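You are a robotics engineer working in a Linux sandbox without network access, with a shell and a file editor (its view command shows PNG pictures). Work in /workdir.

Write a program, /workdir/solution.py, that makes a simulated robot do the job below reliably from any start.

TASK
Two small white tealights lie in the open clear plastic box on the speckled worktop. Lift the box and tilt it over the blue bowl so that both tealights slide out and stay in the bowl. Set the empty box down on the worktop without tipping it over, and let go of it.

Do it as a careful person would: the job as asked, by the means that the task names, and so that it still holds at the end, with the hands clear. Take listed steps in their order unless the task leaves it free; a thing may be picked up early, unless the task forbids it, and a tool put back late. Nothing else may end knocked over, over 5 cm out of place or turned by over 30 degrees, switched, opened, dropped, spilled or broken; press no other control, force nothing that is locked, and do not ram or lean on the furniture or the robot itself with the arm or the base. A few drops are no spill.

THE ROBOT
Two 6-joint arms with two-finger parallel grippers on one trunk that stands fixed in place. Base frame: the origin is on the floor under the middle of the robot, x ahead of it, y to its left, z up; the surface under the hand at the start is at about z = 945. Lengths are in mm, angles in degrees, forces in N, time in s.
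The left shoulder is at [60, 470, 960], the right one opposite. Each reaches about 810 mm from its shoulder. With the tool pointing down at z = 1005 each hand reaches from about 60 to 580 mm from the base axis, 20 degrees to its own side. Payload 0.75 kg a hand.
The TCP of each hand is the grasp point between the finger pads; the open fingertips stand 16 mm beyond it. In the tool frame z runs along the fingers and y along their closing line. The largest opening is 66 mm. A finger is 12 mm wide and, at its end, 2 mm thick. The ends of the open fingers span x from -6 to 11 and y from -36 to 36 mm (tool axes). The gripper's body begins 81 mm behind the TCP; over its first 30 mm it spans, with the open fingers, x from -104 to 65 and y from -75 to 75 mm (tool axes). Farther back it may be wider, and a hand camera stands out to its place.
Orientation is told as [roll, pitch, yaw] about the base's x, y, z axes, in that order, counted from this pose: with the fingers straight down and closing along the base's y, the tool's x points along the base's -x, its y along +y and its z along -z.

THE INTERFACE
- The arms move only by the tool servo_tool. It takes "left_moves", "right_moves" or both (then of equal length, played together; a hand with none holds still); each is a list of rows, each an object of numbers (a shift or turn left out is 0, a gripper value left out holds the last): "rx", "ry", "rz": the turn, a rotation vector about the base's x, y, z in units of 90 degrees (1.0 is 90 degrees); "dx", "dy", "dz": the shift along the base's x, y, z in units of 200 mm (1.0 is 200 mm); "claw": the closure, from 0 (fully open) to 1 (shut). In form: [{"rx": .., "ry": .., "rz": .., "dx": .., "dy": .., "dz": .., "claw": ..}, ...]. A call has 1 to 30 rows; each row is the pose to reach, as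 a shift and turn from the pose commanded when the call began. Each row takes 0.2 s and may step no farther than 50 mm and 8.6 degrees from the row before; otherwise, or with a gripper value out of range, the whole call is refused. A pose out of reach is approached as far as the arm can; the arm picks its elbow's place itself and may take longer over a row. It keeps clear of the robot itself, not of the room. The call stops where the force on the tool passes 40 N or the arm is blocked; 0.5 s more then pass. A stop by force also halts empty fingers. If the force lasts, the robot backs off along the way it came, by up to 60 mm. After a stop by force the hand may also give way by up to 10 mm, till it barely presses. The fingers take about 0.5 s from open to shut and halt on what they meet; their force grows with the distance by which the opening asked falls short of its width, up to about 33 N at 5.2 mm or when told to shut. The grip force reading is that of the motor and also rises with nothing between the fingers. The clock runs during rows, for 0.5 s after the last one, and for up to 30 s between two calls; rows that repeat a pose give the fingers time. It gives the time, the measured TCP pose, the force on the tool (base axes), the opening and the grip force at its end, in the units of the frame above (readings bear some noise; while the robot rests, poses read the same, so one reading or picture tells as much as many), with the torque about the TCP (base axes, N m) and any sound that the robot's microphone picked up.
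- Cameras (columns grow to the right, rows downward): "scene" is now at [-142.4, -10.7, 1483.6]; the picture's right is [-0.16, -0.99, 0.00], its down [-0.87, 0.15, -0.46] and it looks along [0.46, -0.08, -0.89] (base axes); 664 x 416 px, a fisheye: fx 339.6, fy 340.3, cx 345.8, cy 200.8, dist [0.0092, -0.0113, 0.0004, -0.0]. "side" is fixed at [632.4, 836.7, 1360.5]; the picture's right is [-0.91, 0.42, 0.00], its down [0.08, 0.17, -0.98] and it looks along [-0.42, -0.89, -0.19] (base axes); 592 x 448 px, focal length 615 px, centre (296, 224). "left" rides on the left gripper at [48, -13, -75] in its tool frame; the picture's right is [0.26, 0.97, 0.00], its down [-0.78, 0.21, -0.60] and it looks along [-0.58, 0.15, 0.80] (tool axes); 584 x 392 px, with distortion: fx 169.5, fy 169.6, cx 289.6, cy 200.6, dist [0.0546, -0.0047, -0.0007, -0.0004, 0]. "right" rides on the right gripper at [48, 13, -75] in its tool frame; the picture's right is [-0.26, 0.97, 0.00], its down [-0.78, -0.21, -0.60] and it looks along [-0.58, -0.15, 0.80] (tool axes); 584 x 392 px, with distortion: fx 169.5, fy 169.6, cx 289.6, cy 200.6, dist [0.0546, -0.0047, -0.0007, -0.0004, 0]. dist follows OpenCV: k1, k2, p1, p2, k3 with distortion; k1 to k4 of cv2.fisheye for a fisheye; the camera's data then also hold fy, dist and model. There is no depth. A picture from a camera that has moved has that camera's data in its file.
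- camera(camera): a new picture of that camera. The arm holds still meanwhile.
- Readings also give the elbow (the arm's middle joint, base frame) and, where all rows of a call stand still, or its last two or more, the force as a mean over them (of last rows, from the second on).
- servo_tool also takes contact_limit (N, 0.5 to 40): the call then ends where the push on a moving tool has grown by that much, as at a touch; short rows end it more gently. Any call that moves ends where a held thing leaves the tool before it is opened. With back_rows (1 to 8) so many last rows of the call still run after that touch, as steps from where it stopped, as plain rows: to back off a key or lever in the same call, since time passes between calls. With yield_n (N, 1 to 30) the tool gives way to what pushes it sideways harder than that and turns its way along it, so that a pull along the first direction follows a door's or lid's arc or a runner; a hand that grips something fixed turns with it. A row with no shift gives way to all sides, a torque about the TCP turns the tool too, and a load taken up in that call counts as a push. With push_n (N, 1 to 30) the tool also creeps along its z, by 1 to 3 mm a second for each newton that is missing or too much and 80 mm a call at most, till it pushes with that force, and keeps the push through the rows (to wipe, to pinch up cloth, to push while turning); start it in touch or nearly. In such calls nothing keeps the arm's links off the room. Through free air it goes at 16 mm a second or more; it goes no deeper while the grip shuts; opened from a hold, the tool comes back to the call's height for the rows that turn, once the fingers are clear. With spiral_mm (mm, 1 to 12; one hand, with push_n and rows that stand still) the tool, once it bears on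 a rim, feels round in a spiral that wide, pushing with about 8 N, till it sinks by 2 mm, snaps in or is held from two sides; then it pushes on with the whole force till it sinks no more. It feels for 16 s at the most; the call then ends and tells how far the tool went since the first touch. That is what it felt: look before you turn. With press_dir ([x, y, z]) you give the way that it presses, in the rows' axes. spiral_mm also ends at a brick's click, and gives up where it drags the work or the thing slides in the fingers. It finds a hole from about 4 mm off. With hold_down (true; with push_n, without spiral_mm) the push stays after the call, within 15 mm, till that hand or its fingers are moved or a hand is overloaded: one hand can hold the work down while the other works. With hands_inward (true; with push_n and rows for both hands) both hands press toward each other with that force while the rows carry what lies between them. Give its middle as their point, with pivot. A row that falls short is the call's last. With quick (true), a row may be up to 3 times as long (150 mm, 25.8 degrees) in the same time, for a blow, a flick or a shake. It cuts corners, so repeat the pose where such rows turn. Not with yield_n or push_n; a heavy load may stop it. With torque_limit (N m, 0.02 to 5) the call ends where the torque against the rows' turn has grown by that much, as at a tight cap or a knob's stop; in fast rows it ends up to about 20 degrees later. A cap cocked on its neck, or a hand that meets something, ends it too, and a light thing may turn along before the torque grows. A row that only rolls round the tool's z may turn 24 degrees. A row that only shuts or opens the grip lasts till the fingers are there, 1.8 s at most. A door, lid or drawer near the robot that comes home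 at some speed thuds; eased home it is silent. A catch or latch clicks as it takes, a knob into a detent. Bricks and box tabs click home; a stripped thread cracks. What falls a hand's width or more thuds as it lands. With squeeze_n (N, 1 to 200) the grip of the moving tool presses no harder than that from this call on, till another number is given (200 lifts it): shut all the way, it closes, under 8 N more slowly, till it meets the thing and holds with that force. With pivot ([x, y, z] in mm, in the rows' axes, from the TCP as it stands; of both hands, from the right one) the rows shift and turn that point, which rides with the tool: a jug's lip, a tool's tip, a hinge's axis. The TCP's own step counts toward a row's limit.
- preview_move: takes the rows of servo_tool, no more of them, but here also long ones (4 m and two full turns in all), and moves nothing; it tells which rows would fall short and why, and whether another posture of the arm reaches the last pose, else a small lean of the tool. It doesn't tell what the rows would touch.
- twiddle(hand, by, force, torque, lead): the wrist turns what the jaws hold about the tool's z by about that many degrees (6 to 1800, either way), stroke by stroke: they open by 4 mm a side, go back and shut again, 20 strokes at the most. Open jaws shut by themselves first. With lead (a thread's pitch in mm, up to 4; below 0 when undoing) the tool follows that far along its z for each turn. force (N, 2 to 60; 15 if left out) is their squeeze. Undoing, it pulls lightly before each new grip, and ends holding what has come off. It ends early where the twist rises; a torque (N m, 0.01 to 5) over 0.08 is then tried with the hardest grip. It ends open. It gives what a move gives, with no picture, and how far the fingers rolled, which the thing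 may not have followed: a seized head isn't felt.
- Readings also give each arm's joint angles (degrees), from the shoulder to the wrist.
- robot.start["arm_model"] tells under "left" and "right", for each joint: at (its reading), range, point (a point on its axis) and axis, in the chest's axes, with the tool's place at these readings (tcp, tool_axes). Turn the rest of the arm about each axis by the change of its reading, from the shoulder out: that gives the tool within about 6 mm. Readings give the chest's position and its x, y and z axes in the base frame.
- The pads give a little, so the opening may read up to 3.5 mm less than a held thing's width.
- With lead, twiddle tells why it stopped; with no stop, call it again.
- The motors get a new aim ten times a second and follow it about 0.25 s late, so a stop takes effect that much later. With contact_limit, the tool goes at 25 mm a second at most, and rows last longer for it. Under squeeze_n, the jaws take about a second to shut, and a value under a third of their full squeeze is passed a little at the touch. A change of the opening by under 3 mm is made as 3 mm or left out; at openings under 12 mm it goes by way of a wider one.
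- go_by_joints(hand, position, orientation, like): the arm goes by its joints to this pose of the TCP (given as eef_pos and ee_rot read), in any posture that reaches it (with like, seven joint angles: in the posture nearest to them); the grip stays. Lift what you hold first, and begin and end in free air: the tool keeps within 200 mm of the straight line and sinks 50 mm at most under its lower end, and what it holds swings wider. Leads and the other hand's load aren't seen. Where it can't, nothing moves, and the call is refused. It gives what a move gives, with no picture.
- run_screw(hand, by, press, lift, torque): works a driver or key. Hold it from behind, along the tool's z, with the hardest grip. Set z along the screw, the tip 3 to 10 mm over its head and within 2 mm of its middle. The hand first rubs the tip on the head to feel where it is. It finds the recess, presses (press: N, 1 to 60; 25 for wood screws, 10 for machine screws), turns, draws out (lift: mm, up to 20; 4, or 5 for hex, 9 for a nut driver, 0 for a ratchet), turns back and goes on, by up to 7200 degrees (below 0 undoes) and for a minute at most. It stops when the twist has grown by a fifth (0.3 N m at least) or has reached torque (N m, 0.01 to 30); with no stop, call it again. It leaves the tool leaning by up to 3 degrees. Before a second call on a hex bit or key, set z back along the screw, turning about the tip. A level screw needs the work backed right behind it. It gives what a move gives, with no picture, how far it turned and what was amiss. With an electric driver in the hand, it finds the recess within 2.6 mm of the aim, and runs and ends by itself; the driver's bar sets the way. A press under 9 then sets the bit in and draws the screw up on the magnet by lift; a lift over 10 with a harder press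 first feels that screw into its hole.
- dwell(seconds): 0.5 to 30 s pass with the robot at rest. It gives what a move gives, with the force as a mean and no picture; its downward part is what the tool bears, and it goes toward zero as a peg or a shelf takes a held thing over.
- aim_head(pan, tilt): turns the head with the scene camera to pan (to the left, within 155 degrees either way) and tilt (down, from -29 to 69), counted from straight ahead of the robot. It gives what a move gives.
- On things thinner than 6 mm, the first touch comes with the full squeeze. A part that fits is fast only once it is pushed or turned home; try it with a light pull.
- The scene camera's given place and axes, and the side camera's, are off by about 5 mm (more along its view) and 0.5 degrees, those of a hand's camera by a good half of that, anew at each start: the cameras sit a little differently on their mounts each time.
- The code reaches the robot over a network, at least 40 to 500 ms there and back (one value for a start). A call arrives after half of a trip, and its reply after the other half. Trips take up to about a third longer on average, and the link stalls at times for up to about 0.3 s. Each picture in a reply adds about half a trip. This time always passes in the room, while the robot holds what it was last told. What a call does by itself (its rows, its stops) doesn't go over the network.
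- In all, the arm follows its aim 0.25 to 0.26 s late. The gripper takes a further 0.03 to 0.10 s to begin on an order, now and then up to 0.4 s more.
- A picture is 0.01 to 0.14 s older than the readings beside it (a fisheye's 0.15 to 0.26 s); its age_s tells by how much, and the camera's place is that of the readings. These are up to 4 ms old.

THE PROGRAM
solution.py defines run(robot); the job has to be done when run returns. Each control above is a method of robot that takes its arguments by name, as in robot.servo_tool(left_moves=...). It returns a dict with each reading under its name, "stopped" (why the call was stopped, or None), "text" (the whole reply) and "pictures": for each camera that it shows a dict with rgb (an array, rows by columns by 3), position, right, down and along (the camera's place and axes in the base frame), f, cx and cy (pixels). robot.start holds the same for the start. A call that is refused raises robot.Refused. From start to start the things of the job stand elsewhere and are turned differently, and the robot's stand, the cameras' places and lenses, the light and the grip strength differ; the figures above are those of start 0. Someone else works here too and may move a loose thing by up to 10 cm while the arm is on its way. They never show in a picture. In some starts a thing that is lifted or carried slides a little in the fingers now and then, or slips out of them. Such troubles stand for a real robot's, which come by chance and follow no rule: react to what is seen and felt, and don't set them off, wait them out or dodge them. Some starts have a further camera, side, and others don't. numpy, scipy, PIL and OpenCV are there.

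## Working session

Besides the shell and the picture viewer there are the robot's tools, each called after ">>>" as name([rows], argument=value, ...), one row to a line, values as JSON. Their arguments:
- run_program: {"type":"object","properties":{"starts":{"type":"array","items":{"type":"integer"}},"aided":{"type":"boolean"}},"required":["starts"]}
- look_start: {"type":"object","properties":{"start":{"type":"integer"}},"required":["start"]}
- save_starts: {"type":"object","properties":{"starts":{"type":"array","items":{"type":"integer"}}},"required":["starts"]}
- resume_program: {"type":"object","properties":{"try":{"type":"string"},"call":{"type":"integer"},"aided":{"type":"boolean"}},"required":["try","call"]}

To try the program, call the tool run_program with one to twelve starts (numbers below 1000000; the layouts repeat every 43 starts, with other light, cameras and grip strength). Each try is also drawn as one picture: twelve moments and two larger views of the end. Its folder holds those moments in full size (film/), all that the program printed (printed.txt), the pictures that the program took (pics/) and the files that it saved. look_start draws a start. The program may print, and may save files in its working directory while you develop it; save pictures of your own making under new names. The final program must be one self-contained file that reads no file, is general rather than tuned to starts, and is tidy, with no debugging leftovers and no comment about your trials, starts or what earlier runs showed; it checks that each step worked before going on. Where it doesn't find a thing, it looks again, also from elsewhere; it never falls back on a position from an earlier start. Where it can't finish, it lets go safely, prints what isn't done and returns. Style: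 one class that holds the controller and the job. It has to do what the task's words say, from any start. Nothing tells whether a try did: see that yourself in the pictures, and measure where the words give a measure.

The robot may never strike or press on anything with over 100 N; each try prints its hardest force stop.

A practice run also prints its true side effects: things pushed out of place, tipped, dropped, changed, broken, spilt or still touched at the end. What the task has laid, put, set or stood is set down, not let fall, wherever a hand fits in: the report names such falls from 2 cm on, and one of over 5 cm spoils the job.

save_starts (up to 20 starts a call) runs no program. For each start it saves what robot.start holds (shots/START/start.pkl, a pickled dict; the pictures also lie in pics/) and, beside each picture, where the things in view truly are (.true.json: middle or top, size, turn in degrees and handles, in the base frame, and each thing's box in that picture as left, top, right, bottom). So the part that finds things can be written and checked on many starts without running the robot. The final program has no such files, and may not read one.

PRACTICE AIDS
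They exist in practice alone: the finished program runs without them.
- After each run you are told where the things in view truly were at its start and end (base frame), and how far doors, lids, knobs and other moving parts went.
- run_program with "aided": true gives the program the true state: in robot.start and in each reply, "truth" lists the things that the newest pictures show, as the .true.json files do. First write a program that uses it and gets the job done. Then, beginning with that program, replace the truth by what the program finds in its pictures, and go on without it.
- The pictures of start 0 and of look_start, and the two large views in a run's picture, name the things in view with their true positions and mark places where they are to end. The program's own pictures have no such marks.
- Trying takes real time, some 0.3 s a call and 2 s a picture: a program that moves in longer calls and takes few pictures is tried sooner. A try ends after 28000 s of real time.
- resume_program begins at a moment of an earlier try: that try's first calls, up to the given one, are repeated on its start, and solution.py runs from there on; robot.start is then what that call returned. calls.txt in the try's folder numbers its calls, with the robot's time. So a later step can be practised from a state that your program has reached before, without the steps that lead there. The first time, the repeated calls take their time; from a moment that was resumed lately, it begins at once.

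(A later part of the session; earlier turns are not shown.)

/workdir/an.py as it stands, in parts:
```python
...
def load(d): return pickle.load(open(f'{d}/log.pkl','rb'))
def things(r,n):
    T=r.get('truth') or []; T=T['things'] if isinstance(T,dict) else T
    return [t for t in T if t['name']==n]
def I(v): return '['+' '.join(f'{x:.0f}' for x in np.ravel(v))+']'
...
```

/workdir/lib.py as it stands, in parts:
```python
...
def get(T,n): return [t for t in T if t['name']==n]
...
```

View /workdir/v/m1.png

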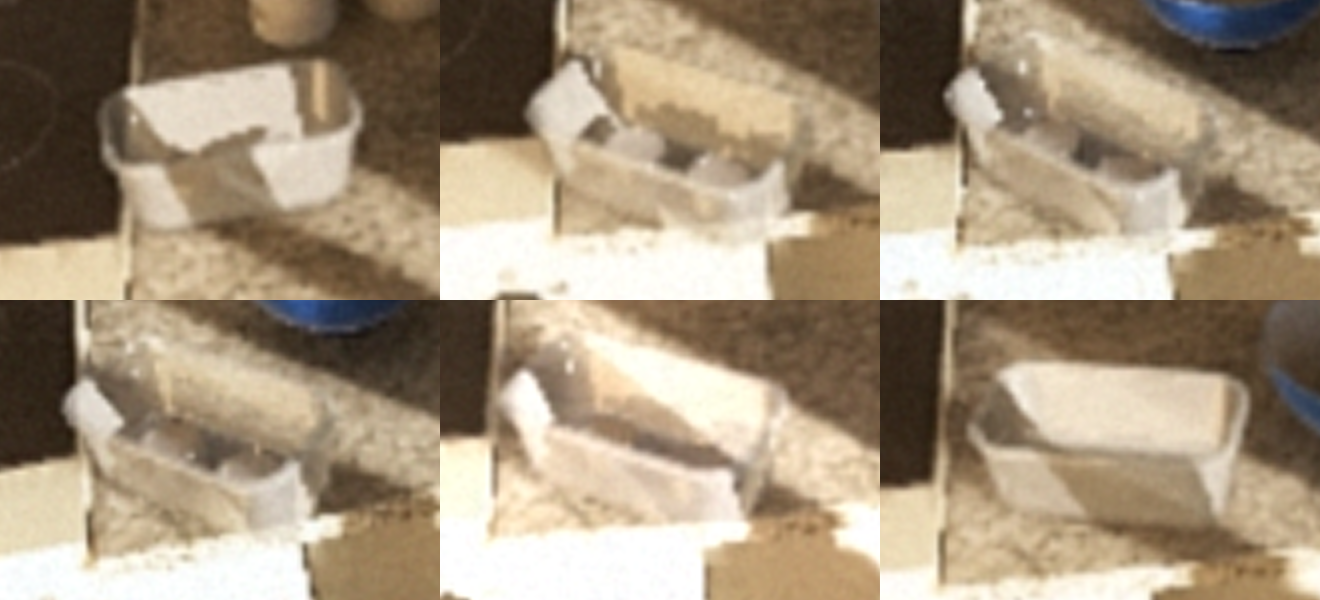

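>>> run_program(starts=[174,176,180,182,184,191,192,194,195,197,200,201], aided=true)

```text
start 174: the program ran to its end; ended at 168 s after 78 calls; force stops 0; side effects: none; picture: runs/011_start174/film.png
truly, at the start (base frame, mm): food box middle [558.0, 40.0, 975.0], turned -9.0 degrees; cereal bowl middle [457.0, -193.0, 979.0], turned 1.0 degrees; tealight middle [528.0, 45.0, 957.0], turned -99.0 degrees; tealight middle [588.0, 35.0, 957.0], turned -99.0 degrees; jug mixer plug middle [470.0, -678.0, 1100.0], turned -180.0 degrees; mixer dial middle [529.0, -480.0, 989.0], turned to 0.0 degrees (shut 0.0, open 90.0); front large ring knob middle [390.0, 490.0, 872.0], turned to 0.0 degrees (shut 0.0, open 150.0); front small ring knob middle [390.0, 375.0, 872.0], turned to 0.0 degrees (shut 0.0, open 150.0); jug mixer cord middle [523.0, -634.0, 972.0]; back small ring knob middle [390.0, 260.0, 872.0], turned to 0.0 degrees (shut 0.0, open 150.0); mixer jug middle [668.0, -420.0, 1129.0], turned -90.0 degrees; oven mode dial middle [384.0, 472.0, 755.0], turned to 0.0 degrees (shut 0.0, open 270.0); mixer lid middle [720.0, -420.0, 1260.0], turned -90.0 degrees; back large ring knob middle [390.0, 145.0, 872.0], turned to 0.0 degrees (shut 0.0, open 150.0)
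truly, at the end (base frame, mm): food box middle [525.0, 25.0, 975.0], turned 18.0 degrees; cereal bowl middle [457.0, -193.0, 979.0], turned 1.0 degrees; tealight middle [426.0, -180.0, 970.0], turned 69.0 degrees; tealight middle [467.0, -187.0, 961.0], turned 46.0 degrees; jug mixer plug middle [470.0, -678.0, 1100.0], turned -180.0 degrees; mixer dial middle [529.0, -480.0, 989.0], turned to 0.0 degrees (shut 0.0, open 90.0); front large ring knob middle [390.0, 490.0, 872.0], turned to 0.0 degrees (shut 0.0, open 150.0); front small ring knob middle [390.0, 375.0, 872.0], turned to 0.0 degrees (shut 0.0, open 150.0); jug mixer cord middle [523.0, -634.0, 972.0]; back small ring knob middle [390.0, 260.0, 872.0], turned to 0.0 degrees (shut 0.0, open 150.0); mixer jug middle [668.0, -420.0, 1129.0], turned -90.0 degrees; oven mode dial middle [384.0, 472.0, 755.0], turned to 0.0 degrees (shut 0.0, open 270.0); mixer lid middle [720.0, -420.0, 1260.0], turned -90.0 degrees
truly, parts that move: mixer dial turns from 0 (shut) to 90 (open) degrees: 0 at the start, 0 to 0 on the way, 0 at the end; front large ring knob turns from 0 (shut) to 150 (open) degrees: 0 at the start, 0 to 0 on the way, 0 at the end; front small ring knob turns from 0 (shut) to 150 (open) degrees: 0 at the start, 0 to 0 on the way, 0 at the end; back small ring knob turns from 0 (shut) to 150 (open) degrees: 0 at the start, 0 to 0 on the way, 0 at the end; oven mode dial turns from 0 (shut) to 270 (open) degrees: 0 at the start, 0 to 0 on the way, 0 at the end; back large ring knob turns from 0 (shut) to 150 (open) degrees: 0 at the start, 0 to 0 on the way, 0 at the end; oven temperature dial turns from 0 (shut) to 260 (open) degrees: 0 at the start, 0 to 0 on the way, 0 at the end; top corner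 unit drawer slides from 0 (shut) to 475 (open) mm: 0 at the start, 0 to 0 on the way, 0 at the end
Done.

start 176: the program ran to its end; ended at 120 s after 52 calls; force stops 0; side effects: none; picture: runs/011_start176/film.png
truly, at the start (base frame, mm): food box middle [436.0, 34.0, 975.0], turned -9.0 degrees; cereal bowl middle [520.0, -185.0, 979.0], turned -96.0 degrees; tealight middle [406.0, 38.0, 957.0], turned -98.0 degrees; tealight middle [466.0, 30.0, 957.0], turned -99.0 degrees; jug mixer plug middle [420.0, -678.0, 1100.0], turned -180.0 degrees; mixer dial middle [479.0, -480.0, 989.0], turned to 0.0 degrees (shut 0.0, open 90.0); front large ring knob middle [340.0, 490.0, 872.0], turned to 0.0 degrees (shut 0.0, open 150.0); jug mixer cord middle [473.0, -634.0, 972.0]; front small ring knob middle [340.0, 375.0, 872.0], turned to 0.0 degrees (shut 0.0, open 150.0); mixer jug middle [618.0, -420.0, 1129.0], turned -90.0 degrees; back small ring knob middle [340.0, 260.0, 872.0], turned to 0.0 degrees (shut 0.0, open 150.0); mixer lid middle [670.0, -420.0, 1260.0], turned -90.0 degrees; oven mode dial middle [334.0, 472.0, 755.0], turned to 0.0 degrees (shut 0.0, open 270.0); jug mixer middle [644.0, -420.0, 1101.0], turned -90.0 degrees; back large ring knob middle [340.0, 145.0, 872.0], turned to 0.0 degrees (shut 0.0, open 150.0)
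truly, at the end (base frame, mm): food box middle [439.0, 20.0, 975.0], turned -10.0 degrees; cereal bowl middle [520.0, -185.0, 979.0], turned -96.0 degrees; tealight middle [540.0, -199.0, 966.0], turned -76.0 degrees; tealight middle [523.0, -172.0, 972.0], turned 55.0 degrees; jug mixer plug middle [420.0, -678.0, 1100.0], turned -180.0 degrees; mixer dial middle [479.0, -480.0, 989.0], turned to 0.0 degrees (shut 0.0, open 90.0); front large ring knob middle [340.0, 490.0, 872.0], turned to 0.0 degrees (shut 0.0, open 150.0); jug mixer cord middle [473.0, -634.0, 972.0]; front small ring knob middle [340.0, 375.0, 872.0], turned to 0.0 degrees (shut 0.0, open 150.0); mixer jug middle [618.0, -420.0, 1129.0], turned -90.0 degrees; back small ring knob middle [340.0, 260.0, 872.0], turned to 0.0 degrees (shut 0.0, open 150.0); mixer lid middle [670.0, -420.0, 1260.0], turned -90.0 degrees; oven mode dial middle [334.0, 472.0, 755.0], turned to 0.0 degrees (shut 0.0, open 270.0); jug mixer middle [644.0, -420.0, 1101.0], turned -90.0 degrees; back large ring knob middle [340.0, 145.0, 872.0], turned to 0.0 degrees (shut 0.0, open 150.0)
truly, parts that move: mixer dial turns from 0 (shut) to 90 (open) degrees: 0 at the start, 0 to 0 on the way, 0 at the end; front large ring knob turns from 0 (shut) to 150 (open) degrees: 0 at the start, 0 to 0 on the way, 0 at the end; front small ring knob turns from 0 (shut) to 150 (open) degrees: 0 at the start, 0 to 0 on the way, 0 at the end; back small ring knob turns from 0 (shut) to 150 (open) degrees: 0 at the start, 0 to 0 on the way, 0 at the end; oven mode dial turns from 0 (shut) to 270 (open) degrees: 0 at the start, 0 to 0 on the way, 0 at the end; back large ring knob turns from 0 (shut) to 150 (open) degrees: 0 at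 the start, 0 to 0 on the way, 0 at the end; oven temperature dial turns from 0 (shut) to 260 (open) degrees: 0 at the start, 0 to 0 on the way, 0 at the end
Done.

start 180: the program ran to its end; ended at 175 s after 67 calls; force stops 0; side effects: none; picture: runs/011_start180/film.png
truly, at the start (base frame, mm): food box middle [533.0, 37.0, 975.0], turned 49.0 degrees; cereal bowl middle [502.0, -161.0, 979.0], turned -86.0 degrees; tealight middle [513.0, 14.0, 957.0], turned -41.0 degrees; tealight middle [553.0, 60.0, 957.0], turned -41.0 degrees; jug mixer plug middle [520.0, -678.0, 1100.0], turned -180.0 degrees; front large ring knob middle [440.0, 490.0, 872.0], turned to 0.0 degrees (shut 0.0, open 150.0); mixer dial middle [579.0, -480.0, 989.0], turned to 0.0 degrees (shut 0.0, open 90.0); front small ring knob middle [440.0, 375.0, 872.0], turned to 0.0 degrees (shut 0.0, open 150.0); jug mixer cord middle [573.0, -634.0, 972.0]; back small ring knob middle [440.0, 260.0, 872.0], turned to 0.0 degrees (shut 0.0, open 150.0); oven mode dial middle [434.0, 472.0, 755.0], turned to 0.0 degrees (shut 0.0, open 270.0); mixer jug middle [718.0, -420.0, 1129.0], turned -90.0 degrees
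truly, at the end (base frame, mm): food box middle [535.0, 24.0, 975.0], turned 48.0 degrees; cereal bowl middle [517.0, -223.0, 979.0], turned -86.0 degrees; tealight middle [516.0, -235.0, 961.0], turned 168.0 degrees; tealight middle [534.0, -208.0, 972.0], turned 118.0 degrees; jug mixer plug middle [520.0, -678.0, 1100.0], turned -180.0 degrees; front large ring knob middle [440.0, 490.0, 872.0], turned to 0.0 degrees (shut 0.0, open 150.0); mixer dial middle [579.0, -480.0, 989.0], turned to 0.0 degrees (shut 0.0, open 90.0); front small ring knob middle [440.0, 375.0, 872.0], turned to 0.0 degrees (shut 0.0, open 150.0); jug mixer cord middle [573.0, -634.0, 972.0]; back small ring knob middle [440.0, 260.0, 872.0], turned to 0.0 degrees (shut 0.0, open 150.0); oven mode dial middle [434.0, 472.0, 755.0], turned to 0.0 degrees (shut 0.0, open 270.0); mixer jug middle [718.0, -420.0, 1129.0], turned -90.0 degrees
truly, parts that move: front large ring knob turns from 0 (shut) to 150 (open) degrees: 0 at the start, 0 to 0 on the way, 0 at the end; mixer dial turns from 0 (shut) to 90 (open) degrees: 0 at the start, 0 to 0 on the way, 0 at the end; front small ring knob turns from 0 (shut) to 150 (open) degrees: 0 at the start, 0 to 0 on the way, 0 at the end; back small ring knob turns from 0 (shut) to 150 (open) degrees: 0 at the start, 0 to 0 on the way, 0 at the end; oven mode dial turns from 0 (shut) to 270 (open) degrees: 0 at the start, 0 to 0 on the way, 0 at the end; back large ring knob turns from 0 (shut) to 150 (open) degrees: 0 at the start, 0 to 0 on the way, 0 at the end; oven temperature dial turns from 0 (shut) to 260 (open) degrees: 0 at the start, 0 to 0 on the way, 0 at the end; top corner unit drawer slides from 0 (shut) to 475 (open) mm: 0 at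 the start, 0 to 0 on the way, 0 at the end
Starting over: the bowl is not where it was.
Done.

start 182: the program ran to its end; ended at 139 s after 51 calls; force stops 0; side effects: none; picture: runs/011_start182/film.png
truly, at the start (base frame, mm): food box middle [497.0, 14.0, 975.0], turned 4.0 degrees; cereal bowl middle [578.0, -243.0, 979.0], turned 102.0 degrees; tealight middle [467.0, 12.0, 957.0], turned -86.0 degrees; tealight middle [527.0, 16.0, 957.0], turned -86.0 degrees; mixer dial middle [529.0, -530.0, 989.0], turned to 0.0 degrees (shut 0.0, open 90.0); front large ring knob middle [390.0, 440.0, 872.0], turned to 0.0 degrees (shut 0.0, open 150.0); jug mixer plug middle [470.0, -728.0, 1100.0], turned -180.0 degrees; front small ring knob middle [390.0, 325.0, 872.0], turned to 0.0 degrees (shut 0.0, open 150.0); jug mixer cord middle [523.0, -684.0, 972.0]; mixer jug middle [668.0, -470.0, 1129.0], turned -90.0 degrees; back small ring knob middle [390.0, 210.0, 872.0], turned to 0.0 degrees (shut 0.0, open 150.0); mixer lid middle [720.0, -470.0, 1260.0], turned -90.0 degrees; oven mode dial middle [384.0, 423.0, 755.0], turned to 0.0 degrees (shut 0.0, open 270.0); jug mixer middle [694.0, -470.0, 1101.0], turned -90.0 degrees
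truly, at the end (base frame, mm): food box middle [499.0, 1.0, 975.0], turned 2.0 degrees; cereal bowl middle [578.0, -243.0, 979.0], turned 102.0 degrees; tealight middle [560.0, -272.0, 971.0], turned -175.0 degrees; tealight middle [596.0, -257.0, 966.0], turned 10.0 degrees; mixer dial middle [529.0, -530.0, 989.0], turned to 0.0 degrees (shut 0.0, open 90.0); front large ring knob middle [390.0, 440.0, 872.0], turned to 0.0 degrees (shut 0.0, open 150.0); jug mixer plug middle [470.0, -728.0, 1100.0], turned -180.0 degrees; front small ring knob middle [390.0, 325.0, 872.0], turned to 0.0 degrees (shut 0.0, open 150.0); jug mixer cord middle [523.0, -684.0, 972.0]; mixer jug middle [668.0, -470.0, 1129.0], turned -90.0 degrees; back small ring knob middle [390.0, 210.0, 872.0], turned to 0.0 degrees (shut 0.0, open 150.0); mixer lid middle [720.0, -470.0, 1260.0], turned -90.0 degrees; oven mode dial middle [384.0, 423.0, 755.0], turned to 0.0 degrees (shut 0.0, open 270.0)
truly, parts that move: mixer dial turns from 0 (shut) to 90 (open) degrees: 0 at the start, 0 to 0 on the way, 0 at the end; front large ring knob turns from 0 (shut) to 150 (open) degrees: 0 at the start, 0 to 0 on the way, 0 at the end; front small ring knob turns from 0 (shut) to 150 (open) degrees: 0 at the start, 0 to 0 on the way, 0 at the end; back small ring knob turns from 0 (shut) to 150 (open) degrees: 0 at the start, 0 to 0 on the way, 0 at the end; oven mode dial turns from 0 (shut) to 270 (open) degrees: 0 at the start, 0 to 0 on the way, 0 at the end; back large ring knob turns from 0 (shut) to 150 (open) degrees: 0 at the start, 0 to 0 on the way, 0 at the end; oven temperature dial turns from 0 (shut) to 260 (open) degrees: 0 at the start, 0 to 0 on the way, 0 at the end; top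 corner unit drawer slides from 0 (shut) to 475 (open) mm: 0 at the start, 0 to 0 on the way, 0 at the end
Done.

start 184: the program ran to its end; ended at 201 s after 78 calls; force stops 0; side effects: none; picture: runs/011_start184/film.png
truly, at the start (base frame, mm): food box middle [463.0, 38.0, 975.0], turned -60.0 degrees; cereal bowl middle [514.0, -175.0, 979.0], turned -120.0 degrees; tealight middle [448.0, 64.0, 957.0], turned -150.0 degrees; tealight middle [478.0, 12.0, 957.0], turned -150.0 degrees; jug mixer plug middle [420.0, -678.0, 1100.0], turned -180.0 degrees; mixer dial middle [479.0, -480.0, 989.0], turned to 0.0 degrees (shut 0.0, open 90.0); front large ring knob middle [340.0, 490.0, 872.0], turned to 0.0 degrees (shut 0.0, open 150.0); front small ring knob middle [340.0, 375.0, 872.0], turned to 0.0 degrees (shut 0.0, open 150.0); jug mixer cord middle [473.0, -634.0, 972.0]; mixer jug middle [618.0, -420.0, 1129.0], turned -90.0 degrees; back small ring knob middle [340.0, 260.0, 872.0], turned to 0.0 degrees (shut 0.0, open 150.0); mixer lid middle [670.0, -420.0, 1260.0], turned -90.0 degrees; jug mixer middle [644.0, -420.0, 1101.0], turned -90.0 degrees; oven mode dial middle [334.0, 472.0, 755.0], turned to 0.0 degrees (shut 0.0, open 270.0); back large ring knob middle [340.0, 145.0, 872.0], turned to 0.0 degrees (shut 0.0, open 150.0)
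truly, at the end (base frame, mm): food box middle [470.0, 26.0, 975.0], turned -11.0 degrees; cereal bowl middle [514.0, -175.0, 979.0], turned -120.0 degrees; tealight middle [500.0, -181.0, 961.0], turned 82.0 degrees; tealight middle [520.0, -154.0, 972.0], turned 123.0 degrees; jug mixer plug middle [420.0, -678.0, 1100.0], turned -180.0 degrees; mixer dial middle [479.0, -480.0, 989.0], turned to 0.0 degrees (shut 0.0, open 90.0); front large ring knob middle [340.0, 490.0, 872.0], turned to 0.0 degrees (shut 0.0, open 150.0); jug mixer cord middle [473.0, -634.0, 972.0]; front small ring knob middle [340.0, 375.0, 872.0], turned to 0.0 degrees (shut 0.0, open 150.0); mixer jug middle [618.0, -420.0, 1129.0], turned -90.0 degrees; back small ring knob middle [340.0, 260.0, 872.0], turned to 0.0 degrees (shut 0.0, open 150.0); mixer lid middle [670.0, -420.0, 1260.0], turned -90.0 degrees; jug mixer middle [644.0, -420.0, 1101.0], turned -90.0 degrees; oven mode dial middle [334.0, 472.0, 755.0], turned to 0.0 degrees (shut 0.0, open 270.0); back large ring knob middle [340.0, 145.0, 872.0], turned to 0.0 degrees (shut 0.0, open 150.0)
truly, parts that move: mixer dial turns from 0 (shut) to 90 (open) degrees: 0 at the start, 0 to 0 on the way, 0 at the end; front large ring knob turns from 0 (shut) to 150 (open) degrees: 0 at the start, 0 to 0 on the way, 0 at the end; front small ring knob turns from 0 (shut) to 150 (open) degrees: 0 at the start, 0 to 0 on the way, 0 at the end; back small ring knob turns from 0 (shut) to 150 (open) degrees: 0 at the start, 0 to 0 on the way, 0 at the end; oven mode dial turns from 0 (shut) to 270 (open) degrees: 0 at the start, 0 to 0 on the way, 0 at the end; back large ring knob turns from 0 (shut) to 150 (open) degrees: 0 at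 the start, 0 to 0 on the way, 0 at the end; oven temperature dial turns from 0 (shut) to 260 (open) degrees: 0 at the start, 0 to 0 on the way, 0 at the end
Done.

start 191: the program ran to its end; ended at 123 s after 53 calls; force stops 0; side effects: none; picture: runs/011_start191/film.png
truly, at the start (base frame, mm): food box middle [426.0, 17.0, 975.0], turned -21.0 degrees; cereal bowl middle [508.0, -173.0, 979.0], turned 102.0 degrees; tealight middle [398.0, 28.0, 957.0], turned -111.0 degrees; tealight middle [454.0, 6.0, 957.0], turned -111.0 degrees; jug mixer plug middle [420.0, -678.0, 1100.0], turned -180.0 degrees; mixer dial middle [479.0, -480.0, 989.0], turned to 0.0 degrees (shut 0.0, open 90.0); front large ring knob middle [340.0, 490.0, 872.0], turned to 0.0 degrees (shut 0.0, open 150.0); jug mixer cord middle [473.0, -634.0, 972.0]; front small ring knob middle [340.0, 375.0, 872.0], turned to 0.0 degrees (shut 0.0, open 150.0); mixer jug middle [618.0, -420.0, 1129.0], turned -90.0 degrees; back small ring knob middle [340.0, 260.0, 872.0], turned to 0.0 degrees (shut 0.0, open 150.0); mixer lid middle [670.0, -420.0, 1260.0], turned -90.0 degrees; jug mixer middle [644.0, -420.0, 1101.0], turned -90.0 degrees; oven mode dial middle [334.0, 472.0, 755.0], turned to 0.0 degrees (shut 0.0, open 270.0); back large ring knob middle [340.0, 145.0, 872.0], turned to 0.0 degrees (shut 0.0, open 150.0)
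truly, at the end (base frame, mm): food box middle [429.0, 1.0, 975.0], turned -20.0 degrees; cereal bowl middle [508.0, -173.0, 979.0], turned 102.0 degrees; tealight middle [519.0, -183.0, 961.0], turned 81.0 degrees; tealight middle [497.0, -158.0, 972.0], turned 49.0 degrees; jug mixer plug middle [420.0, -678.0, 1100.0], turned -180.0 degrees; mixer dial middle [479.0, -480.0, 989.0], turned to 0.0 degrees (shut 0.0, open 90.0); front large ring knob middle [340.0, 490.0, 872.0], turned to 0.0 degrees (shut 0.0, open 150.0); jug mixer cord middle [473.0, -634.0, 972.0]; front small ring knob middle [340.0, 375.0, 872.0], turned to 0.0 degrees (shut 0.0, open 150.0); mixer jug middle [618.0, -420.0, 1129.0], turned -90.0 degrees; back small ring knob middle [340.0, 260.0, 872.0], turned to 0.0 degrees (shut 0.0, open 150.0); mixer lid middle [670.0, -420.0, 1260.0], turned -90.0 degrees; jug mixer middle [644.0, -420.0, 1101.0], turned -90.0 degrees; oven mode dial middle [334.0, 472.0, 755.0], turned to 0.0 degrees (shut 0.0, open 270.0); back large ring knob middle [340.0, 145.0, 872.0], turned to 0.0 degrees (shut 0.0, open 150.0)
truly, parts that move: mixer dial turns from 0 (shut) to 90 (open) degrees: 0 at the start, 0 to 0 on the way, 0 at the end; front large ring knob turns from 0 (shut) to 150 (open) degrees: 0 at the start, 0 to 0 on the way, 0 at the end; front small ring knob turns from 0 (shut) to 150 (open) degrees: 0 at the start, 0 to 0 on the way, 0 at the end; back small ring knob turns from 0 (shut) to 150 (open) degrees: 0 at the start, 0 to 0 on the way, 0 at the end; oven mode dial turns from 0 (shut) to 270 (open) degrees: 0 at the start, 0 to 0 on the way, 0 at the end; back large ring knob turns from 0 (shut) to 150 (open) degrees: 0 at the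 start, 0 to 0 on the way, 0 at the end; oven temperature dial turns from 0 (shut) to 260 (open) degrees: 0 at the start, 0 to 0 on the way, 0 at the end
Done.

start 192: the program ran to its end; ended at 117 s after 52 calls; force stops 0; side effects: none; picture: runs/011_start192/film.png
truly, at the start (base frame, mm): food box middle [431.0, 65.0, 975.0], turned -5.0 degrees; cereal bowl middle [438.0, -171.0, 979.0], turned 88.0 degrees; tealight middle [401.0, 68.0, 957.0], turned -95.0 degrees; tealight middle [461.0, 62.0, 957.0], turned -95.0 degrees; jug mixer plug middle [420.0, -678.0, 1100.0], turned -180.0 degrees; mixer dial middle [479.0, -480.0, 989.0], turned to 0.0 degrees (shut 0.0, open 90.0); front large ring knob middle [340.0, 490.0, 872.0], turned to 0.0 degrees (shut 0.0, open 150.0); front small ring knob middle [340.0, 375.0, 872.0], turned to 0.0 degrees (shut 0.0, open 150.0); jug mixer cord middle [473.0, -634.0, 972.0]; mixer jug middle [618.0, -420.0, 1129.0], turned -90.0 degrees; back small ring knob middle [340.0, 260.0, 872.0], turned to 0.0 degrees (shut 0.0, open 150.0); mixer lid middle [670.0, -420.0, 1260.0], turned -90.0 degrees; jug mixer middle [644.0, -420.0, 1101.0], turned -90.0 degrees; oven mode dial middle [334.0, 472.0, 755.0], turned to 0.0 degrees (shut 0.0, open 270.0); back large ring knob middle [340.0, 145.0, 872.0], turned to 0.0 degrees (shut 0.0, open 150.0)
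truly, at the end (base frame, mm): food box middle [434.0, 46.0, 975.0], turned -8.0 degrees; cereal bowl middle [438.0, -171.0, 979.0], turned 88.0 degrees; tealight middle [426.0, -172.0, 961.0], turned 43.0 degrees; tealight middle [453.0, -190.0, 974.0], turned 124.0 degrees; jug mixer plug middle [420.0, -678.0, 1100.0], turned -180.0 degrees; mixer dial middle [479.0, -480.0, 989.0], turned to 0.0 degrees (shut 0.0, open 90.0); front large ring knob middle [340.0, 490.0, 872.0], turned to 0.0 degrees (shut 0.0, open 150.0); front small ring knob middle [340.0, 375.0, 872.0], turned to 0.0 degrees (shut 0.0, open 150.0); jug mixer cord middle [473.0, -634.0, 972.0]; mixer jug middle [618.0, -420.0, 1129.0], turned -90.0 degrees; back small ring knob middle [340.0, 260.0, 872.0], turned to 0.0 degrees (shut 0.0, open 150.0); mixer lid middle [670.0, -420.0, 1260.0], turned -90.0 degrees; oven mode dial middle [334.0, 472.0, 755.0], turned to 0.0 degrees (shut 0.0, open 270.0); jug mixer middle [644.0, -420.0, 1101.0], turned -90.0 degrees; back large ring knob middle [340.0, 145.0, 872.0], turned to 0.0 degrees (shut 0.0, open 150.0)
truly, parts that move: mixer dial turns from 0 (shut) to 90 (open) degrees: 0 at the start, 0 to 0 on the way, 0 at the end; front large ring knob turns from 0 (shut) to 150 (open) degrees: 0 at the start, 0 to 0 on the way, 0 at the end; front small ring knob turns from 0 (shut) to 150 (open) degrees: 0 at the start, 0 to 0 on the way, 0 at the end; back small ring knob turns from 0 (shut) to 150 (open) degrees: 0 at the start, 0 to 0 on the way, 0 at the end; oven mode dial turns from 0 (shut) to 270 (open) degrees: 0 at the start, 0 to 0 on the way, 0 at the end; back large ring knob turns from 0 (shut) to 150 (open) degrees: 0 at the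 start, 0 to 0 on the way, 0 at the end; oven temperature dial turns from 0 (shut) to 260 (open) degrees: 0 at the start, 0 to 0 on the way, 0 at the end; top corner unit drawer slides from 0 (shut) to 475 (open) mm: 0 at the start, 0 to 0 on the way, 0 at the end
Done.

start 194: the program ran to its end; ended at 118 s after 48 calls; force stops 0; side effects: none; picture: runs/011_start194/film.png
truly, at the start (base frame, mm): food box middle [482.0, 6.0, 975.0], turned -177.0 degrees; cereal bowl middle [512.0, -161.0, 979.0], turned 87.0 degrees; tealight middle [512.0, 7.0, 957.0], turned 93.0 degrees; tealight middle [452.0, 5.0, 957.0], turned 93.0 degrees; jug mixer plug middle [420.0, -678.0, 1100.0], turned -180.0 degrees; mixer dial middle [479.0, -480.0, 989.0], turned to 0.0 degrees (shut 0.0, open 90.0); front large ring knob middle [340.0, 490.0, 872.0], turned to 0.0 degrees (shut 0.0, open 150.0); jug mixer cord middle [473.0, -634.0, 972.0]; front small ring knob middle [340.0, 375.0, 872.0], turned to 0.0 degrees (shut 0.0, open 150.0); mixer jug middle [618.0, -420.0, 1129.0], turned -90.0 degrees; back small ring knob middle [340.0, 260.0, 872.0], turned to 0.0 degrees (shut 0.0, open 150.0); mixer lid middle [670.0, -420.0, 1260.0], turned -90.0 degrees; jug mixer middle [644.0, -420.0, 1101.0], turned -90.0 degrees; oven mode dial middle [334.0, 472.0, 755.0], turned to 0.0 degrees (shut 0.0, open 270.0); back large ring knob middle [340.0, 145.0, 872.0], turned to 0.0 degrees (shut 0.0, open 150.0)
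truly, at the end (base frame, mm): food box middle [483.0, 8.0, 975.0], turned -179.0 degrees; cereal bowl middle [512.0, -161.0, 979.0], turned 87.0 degrees; tealight middle [544.0, -159.0, 969.0], turned 79.0 degrees; tealight middle [505.0, -167.0, 961.0], turned -138.0 degrees; jug mixer plug middle [420.0, -678.0, 1100.0], turned -180.0 degrees; mixer dial middle [479.0, -480.0, 989.0], turned to 0.0 degrees (shut 0.0, open 90.0); front large ring knob middle [340.0, 490.0, 872.0], turned to 0.0 degrees (shut 0.0, open 150.0); jug mixer cord middle [473.0, -634.0, 972.0]; front small ring knob middle [340.0, 375.0, 872.0], turned to 0.0 degrees (shut 0.0, open 150.0); mixer jug middle [618.0, -420.0, 1129.0], turned -90.0 degrees; back small ring knob middle [340.0, 260.0, 872.0], turned to 0.0 degrees (shut 0.0, open 150.0); mixer lid middle [670.0, -420.0, 1260.0], turned -90.0 degrees; jug mixer middle [644.0, -420.0, 1101.0], turned -90.0 degrees; oven mode dial middle [334.0, 472.0, 755.0], turned to 0.0 degrees (shut 0.0, open 270.0); back large ring knob middle [340.0, 145.0, 872.0], turned to 0.0 degrees (shut 0.0, open 150.0)
truly, parts that move: mixer dial turns from 0 (shut) to 90 (open) degrees: 0 at the start, 0 to 0 on the way, 0 at the end; front large ring knob turns from 0 (shut) to 150 (open) degrees: 0 at the start, 0 to 0 on the way, 0 at the end; front small ring knob turns from 0 (shut) to 150 (open) degrees: 0 at the start, 0 to 0 on the way, 0 at the end; back small ring knob turns from 0 (shut) to 150 (open) degrees: 0 at the start, 0 to 0 on the way, 0 at the end; oven mode dial turns from 0 (shut) to 270 (open) degrees: 0 at the start, 0 to 0 on the way, 0 at the end; back large ring knob turns from 0 (shut) to 150 (open) degrees: 0 at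 the start, 0 to 0 on the way, 0 at the end; oven temperature dial turns from 0 (shut) to 260 (open) degrees: 0 at the start, 0 to 0 on the way, 0 at the end
Done.

start 195: the program ran to its end; ended at 117 s after 50 calls; force stops 0; side effects: none; picture: runs/011_start195/film.png
truly, at the start (base frame, mm): food box middle [357.0, -30.0, 975.0], turned 60.0 degrees; cereal bowl middle [393.0, -229.0, 979.0], turned 0.0 degrees; tealight middle [342.0, -56.0, 957.0], turned -30.0 degrees; tealight middle [372.0, -4.0, 957.0], turned -30.0 degrees; mixer dial middle [429.0, -530.0, 989.0], turned to 0.0 degrees (shut 0.0, open 90.0); jug mixer plug middle [370.0, -728.0, 1100.0], turned -180.0 degrees; mixer jug middle [568.0, -470.0, 1129.0], turned -90.0 degrees; front large ring knob middle [290.0, 440.0, 872.0], turned to 0.0 degrees (shut 0.0, open 150.0); jug mixer cord middle [423.0, -684.0, 972.0]; mixer lid middle [620.0, -470.0, 1260.0], turned -90.0 degrees; front small ring knob middle [290.0, 325.0, 872.0], turned to 0.0 degrees (shut 0.0, open 150.0); jug mixer middle [594.0, -470.0, 1101.0], turned -90.0 degrees; back small ring knob middle [290.0, 210.0, 872.0], turned to 0.0 degrees (shut 0.0, open 150.0); oven mode dial middle [284.0, 423.0, 755.0], turned to 0.0 degrees (shut 0.0, open 270.0); top corner unit drawer middle [524.0, -400.0, 814.0], slid to 0.0 (shut 0.0, open 475.0)
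truly, at the end (base frame, mm): food box middle [365.0, -47.0, 975.0], turned 57.0 degrees; cereal bowl middle [393.0, -229.0, 979.0], turned 0.0 degrees; tealight middle [388.0, -242.0, 961.0], turned 79.0 degrees; tealight middle [376.0, -214.0, 971.0], turned -109.0 degrees; mixer dial middle [429.0, -530.0, 989.0], turned to 0.0 degrees (shut 0.0, open 90.0); jug mixer plug middle [370.0, -728.0, 1100.0], turned -180.0 degrees; mixer jug middle [568.0, -470.0, 1129.0], turned -90.0 degrees; front large ring knob middle [290.0, 440.0, 872.0], turned to 0.0 degrees (shut 0.0, open 150.0); jug mixer cord middle [423.0, -684.0, 972.0]; mixer lid middle [620.0, -470.0, 1260.0], turned -90.0 degrees; front small ring knob middle [290.0, 325.0, 872.0], turned to 0.0 degrees (shut 0.0, open 150.0); jug mixer middle [594.0, -470.0, 1101.0], turned -90.0 degrees; back small ring knob middle [290.0, 210.0, 872.0], turned to 0.0 degrees (shut 0.0, open 150.0); oven mode dial middle [284.0, 423.0, 755.0], turned to 0.0 degrees (shut 0.0, open 270.0); top corner unit drawer middle [524.0, -400.0, 814.0], slid to 0.0 (shut 0.0, open 475.0)
truly, parts that move: mixer dial turns from 0 (shut) to 90 (open) degrees: 0 at the start, 0 to 0 on the way, 0 at the end; front large ring knob turns from 0 (shut) to 150 (open) degrees: 0 at the start, 0 to 0 on the way, 0 at the end; front small ring knob turns from 0 (shut) to 150 (open) degrees: 0 at the start, 0 to 0 on the way, 0 at the end; back small ring knob turns from 0 (shut) to 150 (open) degrees: 0 at the start, 0 to 0 on the way, 0 at the end; oven mode dial turns from 0 (shut) to 270 (open) degrees: 0 at the start, 0 to 0 on the way, 0 at the end; top corner unit drawer slides from 0 (shut) to 475 (open) mm: 0 at the start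, 0 to 0 on the way, 0 at the end; back large ring knob turns from 0 (shut) to 150 (open) degrees: 0 at the start, 0 to 0 on the way, 0 at the end; oven temperature dial turns from 0 (shut) to 260 (open) degrees: 0 at the start, 0 to 0 on the way, 0 at the end
Done.

start 197: the program ran to its end; ended at 140 s after 51 calls; force stops 0; side effects: none; picture: runs/011_start197/film.png
truly, at the start (base frame, mm): food box middle [448.0, 35.0, 975.0], turned -12.0 degrees; cereal bowl middle [441.0, -156.0, 979.0], turned 172.0 degrees; tealight middle [419.0, 41.0, 957.0], turned -102.0 degrees; tealight middle [477.0, 29.0, 957.0], turned -102.0 degrees; mixer dial middle [429.0, -480.0, 989.0], turned to 0.0 degrees (shut 0.0, open 90.0); jug mixer plug middle [370.0, -678.0, 1100.0], turned -180.0 degrees; jug mixer cord middle [423.0, -634.0, 972.0]; mixer jug middle [568.0, -420.0, 1129.0], turned -90.0 degrees; front large ring knob middle [290.0, 490.0, 872.0], turned to 0.0 degrees (shut 0.0, open 150.0); front small ring knob middle [290.0, 375.0, 872.0], turned to 0.0 degrees (shut 0.0, open 150.0); mixer lid middle [620.0, -420.0, 1260.0], turned -90.0 degrees; back small ring knob middle [290.0, 260.0, 872.0], turned to 0.0 degrees (shut 0.0, open 150.0); jug mixer middle [594.0, -420.0, 1101.0], turned -90.0 degrees; oven mode dial middle [284.0, 472.0, 755.0], turned to 0.0 degrees (shut 0.0, open 270.0); top corner unit drawer middle [524.0, -350.0, 814.0], slid to 0.0 (shut 0.0, open 475.0); back large ring knob middle [290.0, 145.0, 872.0], turned to 0.0 degrees (shut 0.0, open 150.0)
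truly, at the end (base frame, mm): food box middle [451.0, 17.0, 975.0], turned -14.0 degrees; cereal bowl middle [441.0, -156.0, 979.0], turned 172.0 degrees; tealight middle [446.0, -170.0, 961.0], turned 2.0 degrees; tealight middle [422.0, -138.0, 967.0], turned 10.0 degrees; mixer dial middle [429.0, -480.0, 989.0], turned to 0.0 degrees (shut 0.0, open 90.0); jug mixer plug middle [370.0, -678.0, 1100.0], turned -180.0 degrees; jug mixer cord middle [423.0, -634.0, 972.0]; mixer jug middle [568.0, -420.0, 1129.0], turned -90.0 degrees; front large ring knob middle [290.0, 490.0, 872.0], turned to 0.0 degrees (shut 0.0, open 150.0); front small ring knob middle [290.0, 375.0, 872.0], turned to 0.0 degrees (shut 0.0, open 150.0); mixer lid middle [620.0, -420.0, 1260.0], turned -90.0 degrees; back small ring knob middle [290.0, 260.0, 872.0], turned to 0.0 degrees (shut 0.0, open 150.0); jug mixer middle [594.0, -420.0, 1101.0], turned -90.0 degrees; oven mode dial middle [284.0, 472.0, 755.0], turned to 0.0 degrees (shut 0.0, open 270.0); top corner unit drawer middle [524.0, -350.0, 814.0], slid to 0.0 (shut 0.0, open 475.0); back large ring knob middle [290.0, 145.0, 872.0], turned to 0.0 degrees (shut 0.0, open 150.0)
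truly, parts that move: mixer dial turns from 0 (shut) to 90 (open) degrees: 0 at the start, 0 to 0 on the way, 0 at the end; front large ring knob turns from 0 (shut) to 150 (open) degrees: 0 at the start, 0 to 0 on the way, 0 at the end; front small ring knob turns from 0 (shut) to 150 (open) degrees: 0 at the start, 0 to 0 on the way, 0 at the end; back small ring knob turns from 0 (shut) to 150 (open) degrees: 0 at the start, 0 to 0 on the way, 0 at the end; oven mode dial turns from 0 (shut) to 270 (open) degrees: 0 at the start, 0 to 0 on the way, 0 at the end; top corner unit drawer slides from 0 (shut) to 475 (open) mm: 0 at the start, 0 to 0 on the way, 0 at the end; back large ring knob turns from 0 (shut) to 150 (open) degrees: 0 at the start, 0 to 0 on the way, 0 at the end; mixer safety pin slides from 0 (shut) to 5 (open) mm: 4 at the start, 4 to 4 on the way, 4 at the end
Done.

start 200: the program ran to its end; ended at 119 s after 51 calls; force stops 0; side effects: none; picture: runs/011_start200/film.png
truly, at the start (base frame, mm): food box middle [485.0, 7.0, 975.0], turned 26.0 degrees; cereal bowl middle [486.0, -177.0, 979.0], turned 105.0 degrees; tealight middle [458.0, -6.0, 957.0], turned -64.0 degrees; tealight middle [512.0, 20.0, 957.0], turned -64.0 degrees; jug mixer plug middle [470.0, -678.0, 1100.0], turned -180.0 degrees; mixer dial middle [529.0, -480.0, 989.0], turned to 0.0 degrees (shut 0.0, open 90.0); front large ring knob middle [390.0, 490.0, 872.0], turned to 0.0 degrees (shut 0.0, open 150.0); front small ring knob middle [390.0, 375.0, 872.0], turned to 0.0 degrees (shut 0.0, open 150.0); jug mixer cord middle [523.0, -634.0, 972.0]; back small ring knob middle [390.0, 260.0, 872.0], turned to 0.0 degrees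 (shut 0.0, open 150.0); mixer jug middle [668.0, -420.0, 1129.0], turned -90.0 degrees; oven mode dial middle [384.0, 472.0, 755.0], turned to 0.0 degrees (shut 0.0, open 270.0); mixer lid middle [720.0, -420.0, 1260.0], turned -90.0 degrees; back large ring knob middle [390.0, 145.0, 872.0], turned to 0.0 degrees (shut 0.0, open 150.0)
truly, at the end (base frame, mm): food box middle [480.0, -7.0, 975.0], turned 10.0 degrees; cereal bowl middle [486.0, -177.0, 979.0], turned 105.0 degrees; tealight middle [485.0, -211.0, 970.0], turned -124.0 degrees; tealight middle [477.0, -171.0, 961.0], turned -158.0 degrees; jug mixer plug middle [470.0, -678.0, 1100.0], turned -180.0 degrees; mixer dial middle [529.0, -480.0, 989.0], turned to 0.0 degrees (shut 0.0, open 90.0); front large ring knob middle [390.0, 490.0, 872.0], turned to 0.0 degrees (shut 0.0, open 150.0); front small ring knob middle [390.0, 375.0, 872.0], turned to 0.0 degrees (shut 0.0, open 150.0); jug mixer cord middle [523.0, -634.0, 972.0]; back small ring knob middle [390.0, 260.0, 872.0], turned to 0.0 degrees (shut 0.0, open 150.0); mixer jug middle [668.0, -420.0, 1129.0], turned -90.0 degrees; oven mode dial middle [384.0, 472.0, 755.0], turned to 0.0 degrees (shut 0.0, open 270.0); mixer lid middle [720.0, -420.0, 1260.0], turned -90.0 degrees
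truly, parts that move: mixer dial turns from 0 (shut) to 90 (open) degrees: 0 at the start, 0 to 0 on the way, 0 at the end; front large ring knob turns from 0 (shut) to 150 (open) degrees: 0 at the start, 0 to 0 on the way, 0 at the end; front small ring knob turns from 0 (shut) to 150 (open) degrees: 0 at the start, 0 to 0 on the way, 0 at the end; back small ring knob turns from 0 (shut) to 150 (open) degrees: 0 at the start, 0 to 0 on the way, 0 at the end; oven mode dial turns from 0 (shut) to 270 (open) degrees: 0 at the start, 0 to 0 on the way, 0 at the end; back large ring knob turns from 0 (shut) to 150 (open) degrees: 0 at the start, 0 to 0 on the way, 0 at the end; oven temperature dial turns from 0 (shut) to 260 (open) degrees: 0 at the start, 0 to 0 on the way, 0 at the end; top corner unit drawer slides from 0 (shut) to 475 (open) mm: 0 at the start, 0 to 0 on the way, 0 at the end
Done.

start 201: the program ran to its end; ended at 223 s after 77 calls; force stops 0; side effects: none; picture: runs/011_start201/film.png
truly, at the start (base frame, mm): food box middle [447.0, -1.0, 975.0], turned -42.0 degrees; cereal bowl middle [441.0, -184.0, 979.0], turned -88.0 degrees; tealight middle [425.0, 19.0, 957.0], turned -132.0 degrees; tealight middle [469.0, -21.0, 957.0], turned -132.0 degrees; mixer dial middle [429.0, -480.0, 989.0], turned to 0.0 degrees (shut 0.0, open 90.0); jug mixer plug middle [370.0, -678.0, 1100.0], turned -180.0 degrees; jug mixer cord middle [423.0, -634.0, 972.0]; mixer jug middle [568.0, -420.0, 1129.0], turned -90.0 degrees; front large ring knob middle [290.0, 490.0, 872.0], turned to 0.0 degrees (shut 0.0, open 150.0); front small ring knob middle [290.0, 375.0, 872.0], turned to 0.0 degrees (shut 0.0, open 150.0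); mixer lid middle [620.0, -420.0, 1260.0], turned -90.0 degrees; jug mixer middle [594.0, -420.0, 1101.0], turned -90.0 degrees; back small ring knob middle [290.0, 260.0, 872.0], turned to 0.0 degrees (shut 0.0, open 150.0); oven mode dial middle [284.0, 472.0, 755.0], turned to 0.0 degrees (shut 0.0, open 270.0); top corner unit drawer middle [524.0, -350.0, 814.0], slid to 0.0 (shut 0.0, open 475.0); back large ring knob middle [290.0, 145.0, 872.0], turned to 0.0 degrees (shut 0.0, open 150.0)
truly, at the end (base frame, mm): food box middle [452.0, -16.0, 975.0], turned -26.0 degrees; cereal bowl middle [441.0, -184.0, 979.0], turned -88.0 degrees; tealight middle [412.0, -186.0, 968.0], turned 86.0 degrees; tealight middle [451.0, -178.0, 961.0], turned 16.0 degrees; mixer dial middle [429.0, -480.0, 989.0], turned to 0.0 degrees (shut 0.0, open 90.0); jug mixer plug middle [370.0, -678.0, 1100.0], turned -180.0 degrees; jug mixer cord middle [423.0, -634.0, 972.0]; mixer jug middle [568.0, -420.0, 1129.0], turned -90.0 degrees; front large ring knob middle [290.0, 490.0, 872.0], turned to 0.0 degrees (shut 0.0, open 150.0); front small ring knob middle [290.0, 375.0, 872.0], turned to 0.0 degrees (shut 0.0, open 150.0); mixer lid middle [620.0, -420.0, 1260.0], turned -90.0 degrees; jug mixer middle [594.0, -420.0, 1101.0], turned -90.0 degrees; back small ring knob middle [290.0, 260.0, 872.0], turned to 0.0 degrees (shut 0.0, open 150.0); oven mode dial middle [284.0, 472.0, 755.0], turned to 0.0 degrees (shut 0.0, open 270.0); top corner unit drawer middle [524.0, -350.0, 814.0], slid to 0.0 (shut 0.0, open 475.0); mixer safety pin middle [724.0, -420.0, 1254.0], slid to 4.0 (shut 0.0, open 5.0)
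truly, parts that move: mixer dial turns from 0 (shut) to 90 (open) degrees: 0 at the start, 0 to 0 on the way, 0 at the end; front large ring knob turns from 0 (shut) to 150 (open) degrees: 0 at the start, 0 to 0 on the way, 0 at the end; front small ring knob turns from 0 (shut) to 150 (open) degrees: 0 at the start, 0 to 0 on the way, 0 at the end; back small ring knob turns from 0 (shut) to 150 (open) degrees: 0 at the start, 0 to 0 on the way, 0 at the end; oven mode dial turns from 0 (shut) to 270 (open) degrees: 0 at the start, 0 to 0 on the way, 0 at the end; top corner unit drawer slides from 0 (shut) to 475 (open) mm: 0 at the start, 0 to 0 on the way, 0 at the end; back large ring knob turns from 0 (shut) to 150 (open) degrees: 0 at the start, 0 to 0 on the way, 0 at the end; mixer safety pin slides from 0 (shut) to 5 (open) mm: 4 at the start, 4 to 4 on the way, 4 at the end
Done.
```

```bash
cd /workdir && cat > sm.py <<'EOF'
from an import *
def line_for(d):
    o=[];prev={};op=[];F=0;tb=None
    for e in load(d):
        k=e['k'];r=e.get('r',{});w=e.get('who',[''])
        if k=='camera':
            for n in('food box','cereal bowl'):
                t=things(r,n)
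                if t:
                    c=np.array(t[0]['centre'])
                    if n in prev and np.abs(c-prev[n]).max()>3 and (n=='cereal bowl' or 'measure_error' in w and np.abs(c-prev[n])[2]<3): o.append(f'**{n[-4:]}{I(c-prev[n])}')
                    prev[n]=c
        if k=='servo_tool':
            h='left' if 'left_moves' in e['kw'] else 'right'
            if 'move_box' in w: op.append(r[h+'_opening'])
            F=max(F,np.linalg.norm(r[h+'_force']))
            if r['stopped']: o.append('STOP:'+w[-4])
        if k=='find_boxes' and w[-1]=='survey': o.append(f"H{e['out'][0][0]:.1f}")
        if k=='fit_standing_box': o.append(f"{'a' if w[-1]=='hand_sees' else 's'}{e['out'][1]:.1f}")
        if k=='fit_held_box': c=e['out'][0];o.append(f"h{e['out'][1]:.1f}({np.linalg.norm(c[:3]):.0f},{np.linalg.norm(c[3:]):.0f})")
        if k=='tealight_in_box': o.append(f"L{e['out']:.2f}")
        if k=='tealights_in_bowl': o.append(f"P{e['out'][1]:.2f}")
        if k in('plan_pour','plan_turn'): o.append(k[5].upper()+(f"c{e['out'].cost:.0f}" if e['out'] else '-'))
    return d.split('start')[-1]+' '+' '.join(o)+(f' op{min(op):.1f}-{max(op):.1f}' if op else '')+f' F{F:.0f}'
if __name__=='__main__':
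    for d in sys.argv[1:]: print(line_for(d))
EOF
python sm.py runs/011_*
```

```text
174 H2.0 a2.2 P- Tc16 s2.0 s1.6 H2.0 a1.8 Pc4 s1.9 s1.6 h1.1(6,3) h1.4(0,2) L0.35 H1.9 a1.7 P0.95 op3.2-3.6 F32
176 H2.2 a2.3 Pc5 s2.1 s1.6 h1.4(4,5) h1.5(3,4) L0.28 H2.1 a1.7 P0.91 op3.5-3.8 F32
180 H1.6 a1.5 Pc91 Tc18 **bowl[15 -62 0] s1.3 H1.1 a1.3 Pc7 s1.7 s1.1 h0.9(8,2) h1.0(3,2) L0.25 H1.2 a1.3 a1.3 P0.81 op2.9-3.1 F32
182 H1.8 a2.1 Pc7 s2.1 s1.6 h1.3(6,2) h1.6(2,2) L0.31 H1.8 a1.8 P0.76 op3.1-3.1 F33
184 H2.0 a2.0 Pc42 Tc14 s2.0 s1.3 H2.1 a2.2 Pc7 s1.9 s1.5 h1.0(6,3) h1.3(3,4) L0.26 H2.0 a1.6 P0.82 op3.1-4.7 F31
191 H2.2 a2.1 Pc5 s2.1 s1.6 h1.2(6,3) h1.3(4,3) L0.30 H2.1 a1.8 P0.95 op4.2-4.5 F36
192 H2.1 a2.3 Pc4 s2.0 s1.5 h1.3(2,4) h1.1(3,2) L0.25 H2.1 a1.7 P0.83 op2.7-3.1 F33
194 H2.0 a2.2 Pc9 s2.2 s1.6 h1.0(8,3) h1.4(2,2) L0.28 H2.0 a1.8 P0.86 op2.3-3.3 F27
195 H2.1 a1.5 Pc7 s1.9 s1.3 h0.9(7,3) h1.6(2,1) L0.32 H1.9 a1.1 P0.73 op2.6-2.9 F24
197 H2.1 a2.0 Pc4 s1.9 s1.3 h0.9(3,4) h1.0(3,3) L0.25 H2.1 a1.5 P0.95 op3.1-3.1 F34
200 H2.0 a1.9 Pc19 s1.8 s1.8 h1.2(5,4) h0.8(6,1) L0.36 H1.9 a1.9 P0.91 op2.6-2.7 F31
201 H2.0 a2.2 Pc93 Tc13 s2.2 s2.0 H2.1 a1.9 Pc4 s1.9 s1.7 h1.4(4,2) h1.4(2,1) L0.30 H2.0 a1.8 P0.85 op3.2-3.6 F32
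```

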